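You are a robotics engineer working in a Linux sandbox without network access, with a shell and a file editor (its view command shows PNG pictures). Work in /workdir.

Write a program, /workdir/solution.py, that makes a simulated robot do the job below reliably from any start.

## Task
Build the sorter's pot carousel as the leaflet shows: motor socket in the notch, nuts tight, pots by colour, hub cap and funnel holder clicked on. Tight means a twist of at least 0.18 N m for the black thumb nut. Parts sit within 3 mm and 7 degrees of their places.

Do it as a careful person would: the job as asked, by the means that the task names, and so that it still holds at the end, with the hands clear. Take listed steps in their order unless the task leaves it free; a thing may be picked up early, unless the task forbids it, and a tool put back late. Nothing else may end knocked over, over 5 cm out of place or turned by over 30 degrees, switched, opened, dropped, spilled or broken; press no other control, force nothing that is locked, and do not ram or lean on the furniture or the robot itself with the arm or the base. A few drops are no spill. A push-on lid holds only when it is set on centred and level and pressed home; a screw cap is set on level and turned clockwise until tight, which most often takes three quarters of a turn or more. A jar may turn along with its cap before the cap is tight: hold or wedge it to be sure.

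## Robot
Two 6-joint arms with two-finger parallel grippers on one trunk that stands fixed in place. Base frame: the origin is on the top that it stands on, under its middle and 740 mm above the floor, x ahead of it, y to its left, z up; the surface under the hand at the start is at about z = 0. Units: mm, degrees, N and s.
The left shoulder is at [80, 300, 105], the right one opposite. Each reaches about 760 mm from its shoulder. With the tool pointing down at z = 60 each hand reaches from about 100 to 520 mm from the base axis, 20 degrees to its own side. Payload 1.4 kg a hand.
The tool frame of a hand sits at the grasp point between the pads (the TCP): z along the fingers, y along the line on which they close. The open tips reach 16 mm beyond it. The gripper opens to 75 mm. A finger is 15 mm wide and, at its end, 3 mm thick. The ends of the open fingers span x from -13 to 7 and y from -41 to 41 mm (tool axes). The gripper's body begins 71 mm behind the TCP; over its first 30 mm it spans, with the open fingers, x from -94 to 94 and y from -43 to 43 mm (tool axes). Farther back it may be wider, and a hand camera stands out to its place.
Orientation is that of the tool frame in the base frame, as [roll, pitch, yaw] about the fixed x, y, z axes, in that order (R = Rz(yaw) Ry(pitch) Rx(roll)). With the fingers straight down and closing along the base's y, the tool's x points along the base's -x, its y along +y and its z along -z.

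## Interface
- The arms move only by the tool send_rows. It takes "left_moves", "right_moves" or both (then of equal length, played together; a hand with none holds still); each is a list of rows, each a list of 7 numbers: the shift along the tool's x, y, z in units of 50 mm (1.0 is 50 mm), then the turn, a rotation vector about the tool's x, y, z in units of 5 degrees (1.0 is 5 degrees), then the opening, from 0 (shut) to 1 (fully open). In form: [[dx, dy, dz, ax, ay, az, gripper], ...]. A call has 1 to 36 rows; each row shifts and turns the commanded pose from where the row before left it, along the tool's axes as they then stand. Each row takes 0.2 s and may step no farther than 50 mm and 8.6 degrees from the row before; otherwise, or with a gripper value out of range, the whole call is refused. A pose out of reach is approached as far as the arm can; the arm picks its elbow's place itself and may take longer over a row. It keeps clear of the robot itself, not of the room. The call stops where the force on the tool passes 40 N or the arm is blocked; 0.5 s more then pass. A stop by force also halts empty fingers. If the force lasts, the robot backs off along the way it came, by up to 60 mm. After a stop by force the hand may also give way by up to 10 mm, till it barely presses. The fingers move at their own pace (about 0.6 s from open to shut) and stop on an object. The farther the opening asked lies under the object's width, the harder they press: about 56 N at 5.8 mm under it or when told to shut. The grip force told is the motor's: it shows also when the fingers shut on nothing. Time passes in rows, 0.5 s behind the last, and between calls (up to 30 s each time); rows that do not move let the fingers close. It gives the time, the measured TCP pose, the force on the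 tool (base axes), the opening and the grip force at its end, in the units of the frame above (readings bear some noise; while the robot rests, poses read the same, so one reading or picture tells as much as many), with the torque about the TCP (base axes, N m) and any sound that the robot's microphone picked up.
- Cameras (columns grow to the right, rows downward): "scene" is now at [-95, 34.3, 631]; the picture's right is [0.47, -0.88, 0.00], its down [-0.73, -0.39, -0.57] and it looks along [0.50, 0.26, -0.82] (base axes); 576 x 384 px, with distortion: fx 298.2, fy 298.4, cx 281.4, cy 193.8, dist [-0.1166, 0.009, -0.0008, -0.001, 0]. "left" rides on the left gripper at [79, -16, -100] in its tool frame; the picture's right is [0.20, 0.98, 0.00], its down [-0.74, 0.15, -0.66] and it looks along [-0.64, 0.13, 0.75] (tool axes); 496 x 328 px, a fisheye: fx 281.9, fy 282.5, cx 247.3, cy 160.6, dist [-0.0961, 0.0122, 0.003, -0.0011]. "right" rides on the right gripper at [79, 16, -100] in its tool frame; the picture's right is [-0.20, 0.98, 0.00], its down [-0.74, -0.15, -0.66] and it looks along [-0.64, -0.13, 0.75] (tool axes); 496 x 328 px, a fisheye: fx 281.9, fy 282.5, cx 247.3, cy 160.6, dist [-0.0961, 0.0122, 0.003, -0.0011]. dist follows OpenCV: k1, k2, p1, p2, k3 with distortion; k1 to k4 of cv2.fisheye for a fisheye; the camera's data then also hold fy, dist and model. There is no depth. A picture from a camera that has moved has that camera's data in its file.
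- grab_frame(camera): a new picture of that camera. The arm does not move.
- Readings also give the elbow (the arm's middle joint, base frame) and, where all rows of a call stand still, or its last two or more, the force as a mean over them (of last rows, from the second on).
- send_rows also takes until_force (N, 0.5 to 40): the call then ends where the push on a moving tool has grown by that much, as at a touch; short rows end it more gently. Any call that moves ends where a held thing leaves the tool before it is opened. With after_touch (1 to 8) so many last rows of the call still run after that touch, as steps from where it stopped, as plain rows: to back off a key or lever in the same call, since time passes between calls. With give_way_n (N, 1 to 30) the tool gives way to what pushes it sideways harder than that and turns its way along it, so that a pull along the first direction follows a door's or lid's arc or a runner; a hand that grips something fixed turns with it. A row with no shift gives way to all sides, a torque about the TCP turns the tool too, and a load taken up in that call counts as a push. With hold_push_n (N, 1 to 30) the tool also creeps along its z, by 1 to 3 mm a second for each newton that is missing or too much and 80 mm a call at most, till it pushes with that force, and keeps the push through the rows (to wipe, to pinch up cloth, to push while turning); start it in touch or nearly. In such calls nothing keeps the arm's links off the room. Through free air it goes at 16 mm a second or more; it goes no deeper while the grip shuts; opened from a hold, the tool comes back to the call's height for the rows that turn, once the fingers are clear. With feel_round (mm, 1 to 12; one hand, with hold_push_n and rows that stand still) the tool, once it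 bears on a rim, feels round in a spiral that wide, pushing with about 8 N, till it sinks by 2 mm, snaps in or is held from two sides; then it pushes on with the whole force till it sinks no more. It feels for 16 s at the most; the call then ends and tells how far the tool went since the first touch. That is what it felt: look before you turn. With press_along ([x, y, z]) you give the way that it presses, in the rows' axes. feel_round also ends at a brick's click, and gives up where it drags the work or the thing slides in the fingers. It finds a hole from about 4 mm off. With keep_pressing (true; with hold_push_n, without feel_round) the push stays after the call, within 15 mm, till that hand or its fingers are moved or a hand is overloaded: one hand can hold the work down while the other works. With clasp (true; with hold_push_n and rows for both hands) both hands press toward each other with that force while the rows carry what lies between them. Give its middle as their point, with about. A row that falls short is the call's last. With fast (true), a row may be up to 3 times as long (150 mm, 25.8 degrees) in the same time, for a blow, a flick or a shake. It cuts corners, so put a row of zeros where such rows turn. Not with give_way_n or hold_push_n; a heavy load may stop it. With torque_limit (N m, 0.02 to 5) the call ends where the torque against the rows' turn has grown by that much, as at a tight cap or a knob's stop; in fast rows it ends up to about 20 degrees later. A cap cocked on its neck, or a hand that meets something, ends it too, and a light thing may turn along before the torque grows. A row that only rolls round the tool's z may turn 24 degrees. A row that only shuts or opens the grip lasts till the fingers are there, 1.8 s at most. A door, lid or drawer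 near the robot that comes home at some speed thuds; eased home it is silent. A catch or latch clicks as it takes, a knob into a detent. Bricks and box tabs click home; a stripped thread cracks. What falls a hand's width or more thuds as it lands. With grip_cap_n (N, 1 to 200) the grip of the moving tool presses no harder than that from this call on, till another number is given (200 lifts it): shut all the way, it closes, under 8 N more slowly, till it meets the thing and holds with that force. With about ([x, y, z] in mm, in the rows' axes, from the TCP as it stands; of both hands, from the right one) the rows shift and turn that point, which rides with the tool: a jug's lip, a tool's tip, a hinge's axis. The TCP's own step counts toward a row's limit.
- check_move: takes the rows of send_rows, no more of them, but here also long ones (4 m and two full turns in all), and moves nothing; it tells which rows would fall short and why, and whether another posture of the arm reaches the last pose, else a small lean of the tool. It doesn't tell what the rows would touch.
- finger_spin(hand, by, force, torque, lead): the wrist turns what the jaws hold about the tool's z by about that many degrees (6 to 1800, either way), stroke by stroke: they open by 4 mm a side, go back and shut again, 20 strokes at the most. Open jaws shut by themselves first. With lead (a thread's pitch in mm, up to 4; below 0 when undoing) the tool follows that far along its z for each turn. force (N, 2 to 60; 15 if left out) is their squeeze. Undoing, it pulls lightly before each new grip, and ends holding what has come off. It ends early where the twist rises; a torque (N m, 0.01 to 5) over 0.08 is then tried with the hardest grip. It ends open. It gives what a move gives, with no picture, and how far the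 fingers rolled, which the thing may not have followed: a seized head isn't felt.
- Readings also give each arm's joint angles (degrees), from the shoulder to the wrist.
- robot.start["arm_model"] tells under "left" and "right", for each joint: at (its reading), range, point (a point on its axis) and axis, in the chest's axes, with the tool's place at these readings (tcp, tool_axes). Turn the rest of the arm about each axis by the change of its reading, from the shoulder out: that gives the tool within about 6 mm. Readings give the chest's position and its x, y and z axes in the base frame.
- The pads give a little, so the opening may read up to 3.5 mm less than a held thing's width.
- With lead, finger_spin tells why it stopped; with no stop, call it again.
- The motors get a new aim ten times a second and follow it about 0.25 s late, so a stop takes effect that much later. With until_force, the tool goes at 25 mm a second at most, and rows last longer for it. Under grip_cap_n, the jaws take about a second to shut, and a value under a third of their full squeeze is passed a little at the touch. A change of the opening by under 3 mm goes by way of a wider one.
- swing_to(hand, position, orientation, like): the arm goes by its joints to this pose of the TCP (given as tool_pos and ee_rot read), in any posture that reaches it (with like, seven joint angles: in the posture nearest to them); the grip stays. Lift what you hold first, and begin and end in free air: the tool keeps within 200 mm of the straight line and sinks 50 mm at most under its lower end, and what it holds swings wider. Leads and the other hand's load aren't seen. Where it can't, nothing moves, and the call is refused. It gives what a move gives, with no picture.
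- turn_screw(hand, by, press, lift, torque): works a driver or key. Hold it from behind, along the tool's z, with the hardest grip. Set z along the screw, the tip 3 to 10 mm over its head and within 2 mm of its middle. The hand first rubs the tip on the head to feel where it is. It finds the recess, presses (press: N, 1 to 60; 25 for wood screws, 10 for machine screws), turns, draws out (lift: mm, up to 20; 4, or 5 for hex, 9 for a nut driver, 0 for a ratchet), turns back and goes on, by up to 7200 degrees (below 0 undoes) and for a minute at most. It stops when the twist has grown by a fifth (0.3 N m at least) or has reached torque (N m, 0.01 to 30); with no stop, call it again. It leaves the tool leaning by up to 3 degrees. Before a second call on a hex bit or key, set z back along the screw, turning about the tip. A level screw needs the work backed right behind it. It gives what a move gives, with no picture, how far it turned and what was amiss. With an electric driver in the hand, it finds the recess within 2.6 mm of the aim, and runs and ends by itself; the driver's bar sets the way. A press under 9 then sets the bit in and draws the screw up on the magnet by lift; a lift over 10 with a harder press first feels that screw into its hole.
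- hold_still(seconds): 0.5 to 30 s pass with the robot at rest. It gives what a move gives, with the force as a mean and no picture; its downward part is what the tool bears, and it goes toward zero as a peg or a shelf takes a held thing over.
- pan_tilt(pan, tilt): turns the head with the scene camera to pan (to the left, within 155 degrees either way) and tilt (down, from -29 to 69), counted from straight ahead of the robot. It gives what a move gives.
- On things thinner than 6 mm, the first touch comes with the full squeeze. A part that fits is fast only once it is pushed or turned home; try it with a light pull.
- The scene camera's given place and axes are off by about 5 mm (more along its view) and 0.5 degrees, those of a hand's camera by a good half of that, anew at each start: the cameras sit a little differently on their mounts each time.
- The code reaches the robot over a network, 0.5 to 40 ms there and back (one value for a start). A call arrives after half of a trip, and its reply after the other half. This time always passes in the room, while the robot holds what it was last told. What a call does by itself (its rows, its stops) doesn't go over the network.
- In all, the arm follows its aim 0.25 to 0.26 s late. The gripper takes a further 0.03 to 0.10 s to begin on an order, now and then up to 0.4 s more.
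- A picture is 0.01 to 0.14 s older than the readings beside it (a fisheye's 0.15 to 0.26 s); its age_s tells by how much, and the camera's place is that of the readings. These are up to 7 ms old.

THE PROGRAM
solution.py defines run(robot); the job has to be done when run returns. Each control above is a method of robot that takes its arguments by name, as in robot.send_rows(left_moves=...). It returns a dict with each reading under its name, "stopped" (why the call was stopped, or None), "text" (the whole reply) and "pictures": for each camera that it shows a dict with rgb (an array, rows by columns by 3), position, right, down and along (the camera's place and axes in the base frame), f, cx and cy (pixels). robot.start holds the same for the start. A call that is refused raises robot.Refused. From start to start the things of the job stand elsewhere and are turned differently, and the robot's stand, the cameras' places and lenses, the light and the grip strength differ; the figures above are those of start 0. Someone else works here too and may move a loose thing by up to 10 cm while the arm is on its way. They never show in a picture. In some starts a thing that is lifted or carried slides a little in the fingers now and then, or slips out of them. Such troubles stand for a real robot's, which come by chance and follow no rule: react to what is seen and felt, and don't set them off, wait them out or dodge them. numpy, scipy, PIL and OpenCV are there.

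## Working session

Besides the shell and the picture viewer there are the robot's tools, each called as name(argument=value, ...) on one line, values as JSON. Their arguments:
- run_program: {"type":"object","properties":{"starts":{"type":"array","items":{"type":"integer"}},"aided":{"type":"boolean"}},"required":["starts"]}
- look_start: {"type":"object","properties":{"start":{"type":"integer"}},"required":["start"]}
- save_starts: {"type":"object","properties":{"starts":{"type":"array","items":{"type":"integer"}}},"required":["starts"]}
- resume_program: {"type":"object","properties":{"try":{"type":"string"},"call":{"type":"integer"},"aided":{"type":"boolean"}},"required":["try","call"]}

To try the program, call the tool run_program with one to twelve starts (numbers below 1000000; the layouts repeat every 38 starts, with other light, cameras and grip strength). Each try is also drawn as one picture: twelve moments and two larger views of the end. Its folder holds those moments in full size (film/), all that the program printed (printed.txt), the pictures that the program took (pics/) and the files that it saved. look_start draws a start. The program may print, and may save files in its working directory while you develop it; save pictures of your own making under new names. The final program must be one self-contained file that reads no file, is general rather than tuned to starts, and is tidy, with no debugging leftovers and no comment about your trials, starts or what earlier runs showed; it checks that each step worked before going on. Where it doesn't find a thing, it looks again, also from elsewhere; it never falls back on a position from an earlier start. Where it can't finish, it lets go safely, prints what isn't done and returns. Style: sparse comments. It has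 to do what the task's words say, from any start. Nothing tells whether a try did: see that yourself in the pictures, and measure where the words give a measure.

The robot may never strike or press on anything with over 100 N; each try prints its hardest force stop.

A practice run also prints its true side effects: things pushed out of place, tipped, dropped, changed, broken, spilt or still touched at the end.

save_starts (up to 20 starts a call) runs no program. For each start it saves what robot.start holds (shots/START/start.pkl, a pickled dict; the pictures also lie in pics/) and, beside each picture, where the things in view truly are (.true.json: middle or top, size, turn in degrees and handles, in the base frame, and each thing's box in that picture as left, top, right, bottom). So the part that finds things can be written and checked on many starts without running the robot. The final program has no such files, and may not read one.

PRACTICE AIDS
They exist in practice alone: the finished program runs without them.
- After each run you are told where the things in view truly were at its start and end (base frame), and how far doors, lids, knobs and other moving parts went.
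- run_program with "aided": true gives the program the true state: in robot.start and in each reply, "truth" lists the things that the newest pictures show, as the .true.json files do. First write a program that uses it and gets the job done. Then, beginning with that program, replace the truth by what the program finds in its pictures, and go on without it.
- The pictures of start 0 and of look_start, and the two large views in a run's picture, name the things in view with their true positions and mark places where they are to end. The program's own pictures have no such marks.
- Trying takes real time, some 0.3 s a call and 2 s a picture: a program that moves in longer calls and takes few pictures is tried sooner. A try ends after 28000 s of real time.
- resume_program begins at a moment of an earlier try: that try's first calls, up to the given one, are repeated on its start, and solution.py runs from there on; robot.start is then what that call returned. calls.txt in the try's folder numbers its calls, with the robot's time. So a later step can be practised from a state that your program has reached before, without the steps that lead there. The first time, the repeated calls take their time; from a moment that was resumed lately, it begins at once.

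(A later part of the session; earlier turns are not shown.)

```bash
cd /workdir && ls -la . prog dev tools && wc -l prog/*.py dev/*.py tools/*.py && cat mk
```

```text
.:
total 128
drwxr-xr-x 11 agent agent  4096 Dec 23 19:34 .
drwxr-xr-x 22 root  root   4096 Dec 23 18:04 ..
drwxr-xr-x  2 agent agent  4096 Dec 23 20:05 dev
-rwxr-xr-x  1 agent agent   316 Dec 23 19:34 mk
drwxr-xr-x  2 agent agent  4096 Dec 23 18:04 pics
drwxr-xr-x  2 agent agent  4096 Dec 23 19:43 prog
drwxr-xr-x 14 agent agent  4096 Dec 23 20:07 runs
drwxr-xr-x 40 agent agent  4096 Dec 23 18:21 shots
-rw-r--r--  1 agent agent 75606 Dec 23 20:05 solution.py
drwxr-xr-x  2 agent agent  4096 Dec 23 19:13 src
drwxr-xr-x  3 agent agent  4096 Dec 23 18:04 start0
drwxr-xr-x  2 agent agent  4096 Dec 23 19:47 tools
drwxr-xr-x  2 agent agent  4096 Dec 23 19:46 view

dev:
total 28
drwxr-xr-x  2 agent agent 4096 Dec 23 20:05 .
drwxr-xr-x 11 agent agent 4096 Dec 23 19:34 ..
-rw-r--r--  1 agent agent 1877 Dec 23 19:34 e1.py
-rw-r--r--  1 agent agent  433 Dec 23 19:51 e2.py
-rw-r--r--  1 agent agent 1606 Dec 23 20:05 e3.py
-rw-r--r--  1 agent agent 3789 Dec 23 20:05 hooks.py
-rw-r--r--  1 agent agent 3427 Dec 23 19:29 util.py

prog:
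total 88
drwxr-xr-x  2 agent agent  4096 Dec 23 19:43 .
drwxr-xr-x 11 agent agent  4096 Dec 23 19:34 ..
-rw-r--r--  1 agent agent  5066 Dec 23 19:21 10_geom.py
-rw-r--r--  1 agent agent 11655 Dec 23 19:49 20_shapes.py
-rw-r--r--  1 agent agent 12022 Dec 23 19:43 30_view.py
-rw-r--r--  1 agent agent  8487 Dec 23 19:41 40_world.py
-rw-r--r--  1 agent agent 15521 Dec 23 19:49 50_plan.py
-rw-r--r--  1 agent agent  4854 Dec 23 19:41 60_arm.py
-rw-r--r--  1 agent agent  9177 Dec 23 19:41 70_job.py

tools:
total 136
drwxr-xr-x  2 agent agent 4096 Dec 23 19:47 .
drwxr-xr-x 11 agent agent 4096 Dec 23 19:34 ..
-rw-r--r--  1 agent agent 1199 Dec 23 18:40 chk.py
-rw-r--r--  1 agent agent 3860 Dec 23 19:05 common.py
-rw-r--r--  1 agent agent 4170 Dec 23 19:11 dfit.py
-rw-r--r--  1 agent agent 2077 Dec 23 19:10 ffit.py
-rw-r--r--  1 agent agent  661 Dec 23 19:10 fing.py
-rw-r--r--  1 agent agent 2710 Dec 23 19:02 kfit.py
-rw-r--r--  1 agent agent  190 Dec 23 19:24 lib.py
-rw-r--r--  1 agent agent 3039 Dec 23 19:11 models.py
-rw-r--r--  1 agent agent  664 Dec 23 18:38 mont.py
-rw-r--r--  1 agent agent  615 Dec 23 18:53 o1.py
-rw-r--r--  1 agent agent  926 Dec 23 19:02 o2.py
-rw-r--r--  1 agent agent 1038 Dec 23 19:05 o3.py
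-rw-r--r--  1 agent agent  509 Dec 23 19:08 o4.py
-rw-r--r--  1 agent agent  683 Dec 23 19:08 o5.py
-rw-r--r--  1 agent agent  594 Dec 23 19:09 o6.py
-rw-r--r--  1 agent agent 1466 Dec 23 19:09 o7.py
-rw-r--r--  1 agent agent  511 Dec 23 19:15 o8.py
-rw-r--r--  1 agent agent  250 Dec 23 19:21 o9.py
-rw-r--r--  1 agent agent  990 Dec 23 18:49 pnp.py
-rw-r--r--  1 agent agent 1993 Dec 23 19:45 replay.py
-rw-r--r--  1 agent agent 2385 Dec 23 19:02 sfm.py
-rw-r--r--  1 agent agent 1356 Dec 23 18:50 sfm2.py
-rw-r--r--  1 agent agent 1014 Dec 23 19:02 sfm3.py
-rw-r--r--  1 agent agent  785 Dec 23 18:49 showlog.py
-rw-r--r--  1 agent agent 1587 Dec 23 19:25 t_ekf.py
-rw-r--r--  1 agent agent 1011 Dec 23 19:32 t_k.py
-rw-r--r--  1 agent agent  680 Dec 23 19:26 t_lash.py
-rw-r--r--  1 agent agent 1077 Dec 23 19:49 t_plan.py
-rw-r--r--  1 agent agent 1096 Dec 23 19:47 t_why.py
-rw-r--r--  1 agent agent  713 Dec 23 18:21 tab.py
-rw-r--r--  1 agent agent  765 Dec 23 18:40 ws.py
   161 prog/10_geom.py
   220 prog/20_shapes.py
   217 prog/30_view.py
   187 prog/40_world.py
   293 prog/50_plan.py
   103 prog/60_arm.py
   183 prog/70_job.py
    30 dev/e1.py
    10 dev/e2.py
    25 dev/e3.py
    57 dev/hooks.py
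    57 dev/util.py
    25 tools/chk.py
    60 tools/common.py
    60 tools/dfit.py
    29 tools/ffit.py
     9 tools/fing.py
    41 tools/kfit.py
     3 tools/lib.py
    43 tools/models.py
    16 tools/mont.py
    10 tools/o1.py
    12 tools/o2.py
    20 tools/o3.py
     8 tools/o4.py
    13 tools/o5.py
    12 tools/o6.py
    23 tools/o7.py
     8 tools/o8.py
     5 tools/o9.py
    20 tools/pnp.py
    26 tools/replay.py
    40 tools/sfm.py
    23 tools/sfm2.py
    18 tools/sfm3.py
    14 tools/showlog.py
    29 tools/t_ekf.py
    17 tools/t_k.py
    14 tools/t_lash.py
    22 tools/t_plan.py
    17 tools/t_why.py
    14 tools/tab.py
    17 tools/ws.py
  2211 total
#!/bin/bash
# ./mk  -> final ; ./mk NAME -> with dev hooks and dev/NAME.py
cd /workdir
if [ -z "$1" ]; then cat prog/*.py > solution.py; else (cat prog/*.py dev/util.py; for n in "$@"; do echo; cat dev/$n.py; done) > solution.py; fi
python3 -c "import ast;ast.parse(open('solution.py').read())" && wc -l solution.py
```

```bash
cd /workdir && cat prog/10_geom.py prog/20_shapes.py
```

```text
"""Builds the pot carousel: finds the parts by their shapes, then sets each one in place under the hand's camera."""
import cv2
import numpy as np
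from scipy.spatial.transform import Rotation

# ---------------------------------------------------------------- geometry and kinematics (mm, degrees)

SIDE = {'left': 1.0, 'right': -1.0}
LOW = np.array([-148., -88, 2, -88, 2, -118])
HIGH = np.array([173., 118, 175, 88, 178, 118])
norm = np.linalg.norm


def shift(x=0.0, y=0.0, z=0.0):
    p = np.stack(np.broadcast_arrays(x, y, z), -1)
    T = np.tile(np.eye(4), p.shape[:-1] + (1, 1))
    T[..., :3, 3] = p
    return T


def spin(axis, angle):
    a, i, j = np.radians(angle), (axis + 1) % 3, (axis + 2) % 3
    T = np.tile(np.eye(4), np.shape(a) + (1, 1))
    T[..., i, i] = T[..., j, j] = np.cos(a)
    T[..., j, i], T[..., i, j] = np.sin(a), -np.sin(a)
    return T


def rx(angle):
    return spin(0, angle)


def ry(angle):
    return spin(1, angle)


def rz(angle):
    return spin(2, angle)


def frame(R, p=(0, 0, 0)):
    T = np.eye(4)
    T[:3, :3], T[:3, 3] = R, p
    return T


def inv(T):
    return np.linalg.inv(T)


def apply(T, P):
    return P @ np.swapaxes(T[..., :3, :3], -1, -2) + (T[..., None, :3, 3] if T.ndim > 2 else T[:3, 3])


def unit(v):
    return v / (norm(v, axis=-1, keepdims=True) + 1e-12)


def wrap(a, period=360.0):
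    return (a + period / 2) % period - period / 2


def ramp(v, lo, hi):
    return np.clip((v - lo) / (hi - lo), 0, 1)


def twist(v):
    """The pose of a shift and a rotation vector."""
    return frame(Rotation.from_rotvec(v[3:], degrees=True).as_matrix(), v[:3])


def untwist(T):
    return np.r_[T[:3, 3], Rotation.from_matrix(T[:3, :3]).as_rotvec(degrees=True)]


def adjoint(T):
    A = np.kron(np.eye(2), T[:3, :3])
    A[:3, 3:] = np.radians(np.cross(T[:3, 3], T[:3, :3].T).T)
    return A


def heading(T):
    return np.degrees(np.arctan2(T[..., 1, 0] - T[..., 0, 1], T[..., 0, 0] + T[..., 1, 1]))


def tilt(T):
    return np.degrees(np.arccos(np.clip(T[..., 2, 2], -1, 1)))


LINKS = [shift(60, 0, 64.1), shift(20, 0, 41), shift(0, 0, 264), shift(-60, 0, 245), shift(0, 0, 74.1), shift()]
TCP = shift(44, 0, 166.3)
AXES = [2, 1, 1, 1, 0, 2]


def chain(hand, q):
    """Frames of the six links and of the tool."""
    s = SIDE[hand]
    angles = (q - (0, 0, 0, 0, 90, 0)) * (-s, 1, 1, 1, -s, -s)
    frames = [shift(0, 300 * s, 0)]
    for j in range(6):
        frames.append(frames[-1] @ LINKS[j] @ spin(AXES[j], angles[..., j]))
    return frames[1:] + [frames[-1] @ TCP]


def fk(hand, q):
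    return chain(hand, q)[-1]


def joint_axes(hand, q):
    """Points on the joints' axes, and their directions."""
    s, frames = SIDE[hand], chain(hand, q)[:6]
    directions = np.array([T[:3, k] for T, k in zip(frames, AXES)]) * np.c_[[-s, 1, 1, 1, -s, -s]]
    return np.array([T[:3, 3] for T in frames]), directions


def jacobian(hand, q, point):
    """Shift of a point that rides with the tool, and the tool's turn, for a degree of each joint."""
    at, direction = joint_axes(hand, q)
    return np.c_[np.radians(np.cross(direction, point - at)), direction].T


def ik(hand, T):
    """Joint angles for tool poses; NaN where the arm is too short."""
    s = SIDE[hand]
    w = (T @ inv(TCP))[..., :3, 3] - (60, 300 * s, 105.1)
    azimuth = np.degrees(np.arctan2(w[..., 1], w[..., 0]))
    M = rz(-azimuth) @ T
    pitch = np.arctan2(M[..., 0, 2], M[..., 2, 2])
    u, v = np.hypot(w[..., 0], w[..., 1]) - 20 - 74.1 * np.sin(pitch), w[..., 2] - 74.1 * np.cos(pitch)
    fore = np.hypot(60, 245)
    c = (u * u + v * v - 264 ** 2 - fore ** 2) / (2 * 264 * fore)
    bend = np.arccos(np.where(np.abs(c) < 0.985, c, np.nan))
    q2 = np.degrees(np.arctan2(u, v) - np.arctan2(fore * np.sin(bend), 264 + fore * c))
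    q3 = np.degrees(bend + np.arctan2(60, 245))
    return np.stack([-s * azimuth, q2, q3, wrap(np.degrees(pitch) - q2 - q3),
                     90 + s * np.degrees(np.arcsin(np.clip(M[..., 1, 2], -1, 1))),
                     -s * np.degrees(np.arctan2(M[..., 1, 0], M[..., 1, 1]))], -1)


def slack(q):
    """Degrees left to the nearest joint limit."""
    return np.nan_to_num(np.minimum(q - LOW, HIGH - q).min(-1), nan=-90.0)


def gravity(hand, q, load):
    """The weight's torque on each joint in N m, with a load in kg at the TCP."""
    frames, (at, direction) = chain(hand, q), joint_axes(hand, q)
    masses = [(1, 1.47, (0, 0, 132)), (2, 0.98, (-54, 0, 121)), (3, 0.47, (0, 0, 55)), (4, 0.4, (0, 0, 0)),
              (5, 0.73, (12, 0, 70)), (6, load, (0, 0, 0))]
    torque = np.zeros(6)
    for link, mass, centre in masses:
        lever = apply(frames[link], np.array(centre)) - at
        torque[:link + 1] += (direction * np.cross(lever, (0, 0, -9.81e-3 * mass))).sum(1)[:link + 1]
    return torque


def camera_mount(hand):
    s = SIDE[hand]
    along = unit(np.array([-0.6438, 0.1297 * s, 0.7541]))
    down = unit(np.cross(along, (0.1996 * s, 0.9799, 0.0019 * s)))
    return frame(np.c_[np.cross(down, along), down, along], (78.7, -15.6 * s, -100.1))


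# ---------------------------------------------------------------- shapes: skins to see, solids to keep clear of

PAINTS = ['none', 'teal', 'orange', 'red', 'yellow', 'green', 'blue', 'brass', 'black', 'dark', 'plain']


def ring(r, z, x=0.0, y=0.0, n=32):
    a, r = np.arange(n) * 2 * np.pi / n, r * (1 + 3.3 / n ** 2)
    return np.c_[x + r * np.cos(a), y + r * np.sin(a), np.full(n, float(z))]


def square(hx, hy, z, x=0.0, y=0.0, n=4):
    a = (np.arange(n) + (0.5 if n == 4 else 0)) * 2 * np.pi / n
    m = np.maximum(np.abs(np.cos(a)), np.abs(np.sin(a)))
    return np.c_[x + hx * np.cos(a) / m, y + hy * np.sin(a) / m, np.full(n, float(z))]


def rounded(hx, hy, r, z, n=3):
    a = np.radians(np.linspace(0, 90, n))
    corner = np.c_[hx - r + r * np.cos(a), hy - r + r * np.sin(a), np.full(n, float(z))]
    return np.vstack([corner, corner[::-1] * (-1, 1, 1), corner * (-1, -1, 1), corner[::-1] * (1, -1, 1)])


def skin(loops, paint):
    """Quads between loops that run from the bottom's middle, up the outside, to the top's middle."""
    L = np.array(loops, float)
    M = np.roll(L, -1, 1)
    quads = np.stack([L[:-1], M[:-1], M[1:], L[1:]], 2)
    paint = [paint] * len(quads) if isinstance(paint, str) else paint
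    return quads, np.repeat([[PAINTS.index(p)] for p in paint], L.shape[1], 1)


def lathe(profile, paint, x=0.0, y=0.0, n=32):
    return skin([ring(r, z, x, y, n) for r, z in profile], paint)


def tube(inner, outer, z0, z1, paint, x=0.0, y=0.0, n=32):
    return lathe([(inner, z0), (outer, z0), (outer, z1), (inner, z1), (inner, z0)], paint, x, y, n)


def rod(r, z0, z1, paint, x=0.0, y=0.0, n=24):
    return lathe([(0, z0), (r, z0), (r, z1), (0, z1)], paint, x, y, n)


def block(x0, x1, y0, y1, z0, z1, paint):
    x, y, hx, hy = (x0 + x1) / 2, (y0 + y1) / 2, (x1 - x0) / 2, (y1 - y0) / 2
    return skin([square(k * hx, k * hy, z, x, y) for k, z in ((0, z0), (1, z0), (1, z1), (0, z1))], paint)


def box(x0, x1, y0, y1, z0, z1, corner=0.0):
    return [(x0 + x1) / 2, (y0 + y1) / 2, (z0 + z1) / 2, (x1 - x0) / 2, (y1 - y0) / 2, (z1 - z0) / 2, corner]


def drum(r, z0, z1, x=0.0, y=0.0):
    return box(x - r, x + r, y - r, y + r, z0, z1, r)


class Shape:
    def __init__(self, skins):
        faces, paints, ends, sides, n = [], [], [], [], 0
        for quads, paint in skins:
            k = n + np.arange(paint.size).reshape(paint.shape)
            n += paint.size
            faces.append(quads.reshape(-1, 4, 3))
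            paints.append(paint.ravel())
            ends += [quads[:, :, :2].reshape(-1, 2, 3), quads[:, :, 1:3].reshape(-1, 2, 3)]
            sides += [np.c_[k.ravel(), np.roll(k, 1, 0).ravel()], np.c_[k.ravel(), np.roll(k, -1, 1).ravel()]]
        self.faces, self.paint = np.vstack(faces), np.concatenate(paints)
        self.ends, self.sides = np.vstack(ends), np.vstack(sides)
        self.normal = unit(np.cross(self.faces[:, 2] - self.faces[:, 0], self.faces[:, 3] - self.faces[:, 1]))
        self.level = (self.faces.mean(1) * self.normal).sum(1)
        a, b = self.sides.T
        self.sharp = ((self.normal[a] * self.normal[b]).sum(1) < 0.8) | (self.paint[a] != self.paint[b])
        self.points = np.unique(self.faces.reshape(-1, 3).round(2), axis=0)
        self.middle = (self.points.min(0) + self.points.max(0)) / 2
        self.radius = norm(self.points - self.middle, axis=1).max()

    def facing(self, eye):
        return self.normal @ eye > self.level

    def cast(self, eye, rays):
        """Distance and face of the first hit along unit rays from the eye."""
        dist, face = np.full(len(rays), np.inf), np.zeros(len(rays), int)
        c = self.middle - eye
        near = np.flatnonzero(c @ c - np.maximum(rays @ c, 0) ** 2 < self.radius ** 2 if norm(c) > self.radius
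                              else np.ones(len(rays)))
        if len(near):
            front = np.flatnonzero(self.facing(eye))
            V, d = self.faces[front] - eye, rays[near].astype(np.float32)
            W = np.cross(V, np.roll(V, -1, 1)).astype(np.float32)
            i, j = np.nonzero((d @ W[:, 0].T <= 0) & (d @ W[:, 1].T <= 0) & (d @ W[:, 2].T <= 0) & (d @ W[:, 3].T <= 0))
            N = self.normal[front[j]]
            t = (self.level[front[j]] - N @ eye) / np.minimum((rays[near[i]] * N).sum(1), -1e-9)
            order = np.argsort(-t)
            dist[near[i[order]]], face[near[i[order]]] = t[order], front[j[order]]
        return dist, face


def finger_shape(side):
    rows = [(-72, 3, -85, 3, 27, 27), (-38.1, 6.75, -54.5, 2.75, 18, 16), (-11.15, 6.65, -29.7, 0.98, 6.95, 6),
            (3.67, 6.73, -16.2, 0.11, 4.3, 3), (15.9, 5.95, -4.74, 0.09, 2.79, 1.5)]
    L = np.array([[(f, i, z), (f, o, z), (b, ob, z), (b, i, z)] for z, f, b, i, o, ob in rows])
    L = np.array([[L[0].mean(0)] * 4, *L, [L[-1].mean(0)] * 4]) * (1, side, 1)
    return Shape([skin(L[:, ::side], 'dark')])


FINGERS = {side: finger_shape(side) for side in (-1, 1)}
PALM = Shape([block(-90, 4, -66, 66, -105, -61, 'dark')])


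class Grip:
    """The fingers close across the part's y turned by an azimuth, so far ahead of a point and so deep past it."""

    def __init__(self, point, width, depth, azimuths=range(0, 360, 15), leans=range(-24, 49, 6), ahead=0, cost=0.0):
        self.point, self.width, self.depth, self.ahead = np.array(point, float), width, depth, ahead
        self.azimuths, self.leans, self.cost = list(azimuths), list(leans), cost + (ahead / 25) ** 2

    def pose(self, azimuth, lean):
        return shift(*self.point) @ rz(azimuth) @ shift(self.ahead) @ ry(180.0 - lean) @ shift(-0.5, 0, self.depth - 16)


class Kind:
    """What a part looks like and how it is held; turns is the number of yaws that look alike, 0 if round."""

    def __init__(self, skins, solids, paint=None, grips=(), turns=1, mass=0.02, rough=False):
        self.shape, self.solids, self.paint = Shape(skins), np.array(solids, float), paint
        self.grips, self.turns, self.mass, self.rough = grips, turns, mass, rough


def base_kind():
    skins = [block(-85, 135, -70, 70, 5, 20.8, 'plain'), block(-32, 32, -63, -49, 20.8, 21, 'plain'),
             block(-25.4, 25.4, 22, 25.4, 20.8, 34.2, 'teal'), block(95.6, 128.4, -19.5, 19.5, 20.8, 25, 'teal'),
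             block(103.1, 120.9, -8.9, 8.9, 25, 171, 'plain'), block(106.1, 117.9, -5.9, 5.9, 171, 186.3, 'plain')]
    solids = [box(-85, 135, -70, 70, 0, 21), box(-26, 26, -26, 26, 21, 35), box(95, 129, -20, 20, 21, 25),
              box(103, 121, -9, 9, 21, 171), box(106, 118, -6, 6, 171, 187)]
    for s in (-1, 1):
        skins += [block(*sorted((22 * s, 25.4 * s)), -25.4, 22, 20.8, 34.2, 'teal'),
                  block(*sorted((10.2 * s, 22 * s)), -25.4, -22, 20.8, 34.2, 'teal'),
                  lathe([(0, 20.8), (6, 20.8), (6, 61), (2.8, 61), (2.8, 73.4), (0, 73.4)], 'plain', 50 * s, n=16)]
        solids += [drum(6, 21, 61, 50 * s), drum(3, 61, 74, 50 * s)]
    return Kind(skins, solids, 'teal')


def motor_kind():
    body = [rounded(21, 21, 3.2, z, 2) * (k, k, 1) for k, z in ((0, 0), (1, 0), (1, 9.1), (1, 30.6), (1, 40), (0, 40))]
    skins = [skin(body, ['plain', 'plain', 'dark', 'plain', 'plain']), rod(10.25, 40.1, 65.9, 'brass'),
             block(-6.9, 6.9, -6.9, 6.9, 65.9, 85.9, 'brass'), rod(3.5, 85.9, 97, 'plain', n=16),
             block(-7.8, 7.8, -27.9, -21, 0, 8.7, 'plain'), block(-14.2, 14.2, -21.2, -21, 11.9, 27.9, 'plain')]
    solids = [box(-21, 21, -21, 21, 0, 40), box(-8, 8, -28, -21, 0, 9), drum(10, 40, 86), drum(3.5, 86, 97)]
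    return Kind(skins, solids, 'brass', [Grip((0, 0, 56), 20.5, 9)], mass=0.3)


def plate_kind():
    skins = [skin([ring(r, 0, x, n=24), square(half, 20.9, 0, x, n=24), square(half, 20.9, 6, x, n=24),
                   ring(r, 6, x, n=24), ring(r, 0, x, n=24)], 'teal')
             for x, half, r in ((0, 38, 11.9), (-50, 12, 3.7), (50, 12, 3.7))]
    grips = [Grip((0, 0, 3), 42, depth, (0, 180), ahead=x, cost=cost)
             for depth, cost in ((5.5, 0), (1.8, 0.5), (0.2, 2)) for x in (0, -14, 14, -28, 28)]
    return Kind(skins, [box(-62, 62, -21, 21, 0, 6)], 'teal', grips, 2, 0.035)


def turntable_kind():
    hole = [square(7.1, 7.1, z, n=64) for z in (0, 22)]
    outside = [ring(r, z, n=64) for r, z in ((88.1, 0), (88.1, 4), (17, 4), (17, 22))]
    seats = [(59, 0), (0, 59), (-59, 0), (0, -59)]
    skins = [skin([hole[0], *outside, hole[1], hole[0]], 'plain')] + [tube(21.6, 24.3, 4, 11.2, 'plain', *p) for p in seats]
    solids = [drum(88, 0, 4), drum(17, 4, 22)] + [drum(24.5, 4, 11, *p) for p in seats]
    return Kind(skins, solids, None, [Grip((0, 0, 15), 34, 7)], 4, 0.12)


def holder_kind():
    socket = skin([square(k, k, z) for k, z in ((6.2, 0), (11, 0), (11, 20), (6.2, 20), (6.2, 0))], 'teal')
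    skins = [tube(21.8, 26.8, 0, 6.4, 'teal', -53), block(-29, -11, -8, 8, 0, 6.4, 'teal'), socket]
    solids = [drum(27, 0, 6.5, -53), box(-29, -11, -8, 8, 0, 6.5), box(-11, 11, -11, 11, 0, 20)]
    grips = [Grip((0, 0, 11.5), 22, 7, (0, 180)), Grip((0, 0, 14.5), 22, 5, (90, 270)),
             Grip((-53, 0, 3.2), 53.6, -0.5, [a + b for a in (0, 180) for b in range(-45, 46, 15)], cost=7)]
    return Kind(skins, solids, 'teal', grips)


def funnel_kind():
    profile = [(6, 0), (8, 0), (8, 6), (21, 26), (21, 32), (24, 32), (24, 46), (22, 46), (19, 26), (6, 6), (6, 0)]
    solids = [drum(9, 0, 8), drum(16, 8, 18), drum(21, 18, 32), drum(24, 32, 46)]
    grips = [Grip((0, 0, 39), 48, 7, leans=[*range(-108, -24, 12), *range(-24, 48, 6), *range(48, 120, 12)]),
             Grip((0, 0, 38), 48, 3, leans=[*range(-156, -119, 12), *range(120, 157, 12)])]
    return Kind([lathe(profile, 'orange')], solids, 'orange', grips, 0)


def pot_kind(colour):
    return Kind([lathe([(0, 0), (19.7, 0), (21.8, 36.4), (0, 36.4)], colour)], [drum(20.5, 0, 12), drum(22, 12, 36)],
                colour, [Grip((0, 0, 29), 43, 9)], 0)


def nut_kind():
    profile = [(3.6, 0), (9.3, 0), (9.3, 4), (12.6, 4), (12.6, 14), (3.6, 14), (3.6, 0)]
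    return Kind([lathe(profile, 'black', n=24)], [drum(9.5, 0, 4), drum(13, 4, 14)], 'black',
                [Grip((0, 0, 9.5), 25.5, 4.5)], 0)


def tray_kind(turns, skins=(), solids=()):
    loops = [rounded(140 - k, 145 - k, 12 - k, z) for k, z in ((0, 0), (0, 10), (2.5, 10), (2.5, 4))]
    walls = [box(-140, 140, *sorted((141 * s, 145 * s)), 0, 10) for s in (-1, 1)]
    walls += [box(*sorted((136 * s, 140 * s)), -145, 145, 0, 10) for s in (-1, 1)]
    return Kind([skin([loops[0] * (0, 0, 1), *loops, loops[-1] * (0, 0, 1)], 'plain'), *skins],
                [box(-140, 140, -145, 145, 0, 4), *walls, *solids], turns=turns, rough=True)


COLOURS = {'blue': 270, 'green': 180, 'yellow': 90, 'red': 0}
KINDS = {
    'base': base_kind(), 'motor': motor_kind(), 'plate': plate_kind(), 'turntable': turntable_kind(),
    'holder': holder_kind(), 'funnel': funnel_kind(), 'first nut': nut_kind(), 'second nut': nut_kind(),
    'cap': Kind([rod(11.7, 0, 16, 'orange')], [drum(12, 0, 16)], 'orange', [Grip((0, 0, 10), 24, 6)], 0),
    **{f'{colour} pot': pot_kind(colour) for colour in COLOURS},
    'grey tray': tray_kind(2),
    'white tray': tray_kind(1, [tube(21, 24, 4, 40, 'plain', 88, -88)],
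                            [drum(25, 4, 40, 88, -88), box(-38, 22, -4, 4, 4, 12), box(-38, 22, 66, 74, 4, 12)]),
    'basket': Kind([skin([rounded(170 * k, 130 * k, 25 * k, z) for k, z in ((0, 0), (0.93, 0), (1, 80), (0, 80))], 'plain')],
                   [box(-170, 170, -130, 130, 0, 80, 20), box(-140, 140, -100, 100, 80, 125, 40)], turns=2, rough=True),
    'leaflet': Kind([block(0, 2, -210, 210, 0, 297, 'plain')], [box(0, 40, -210, 210, 0, 297)], rough=True),
}
```

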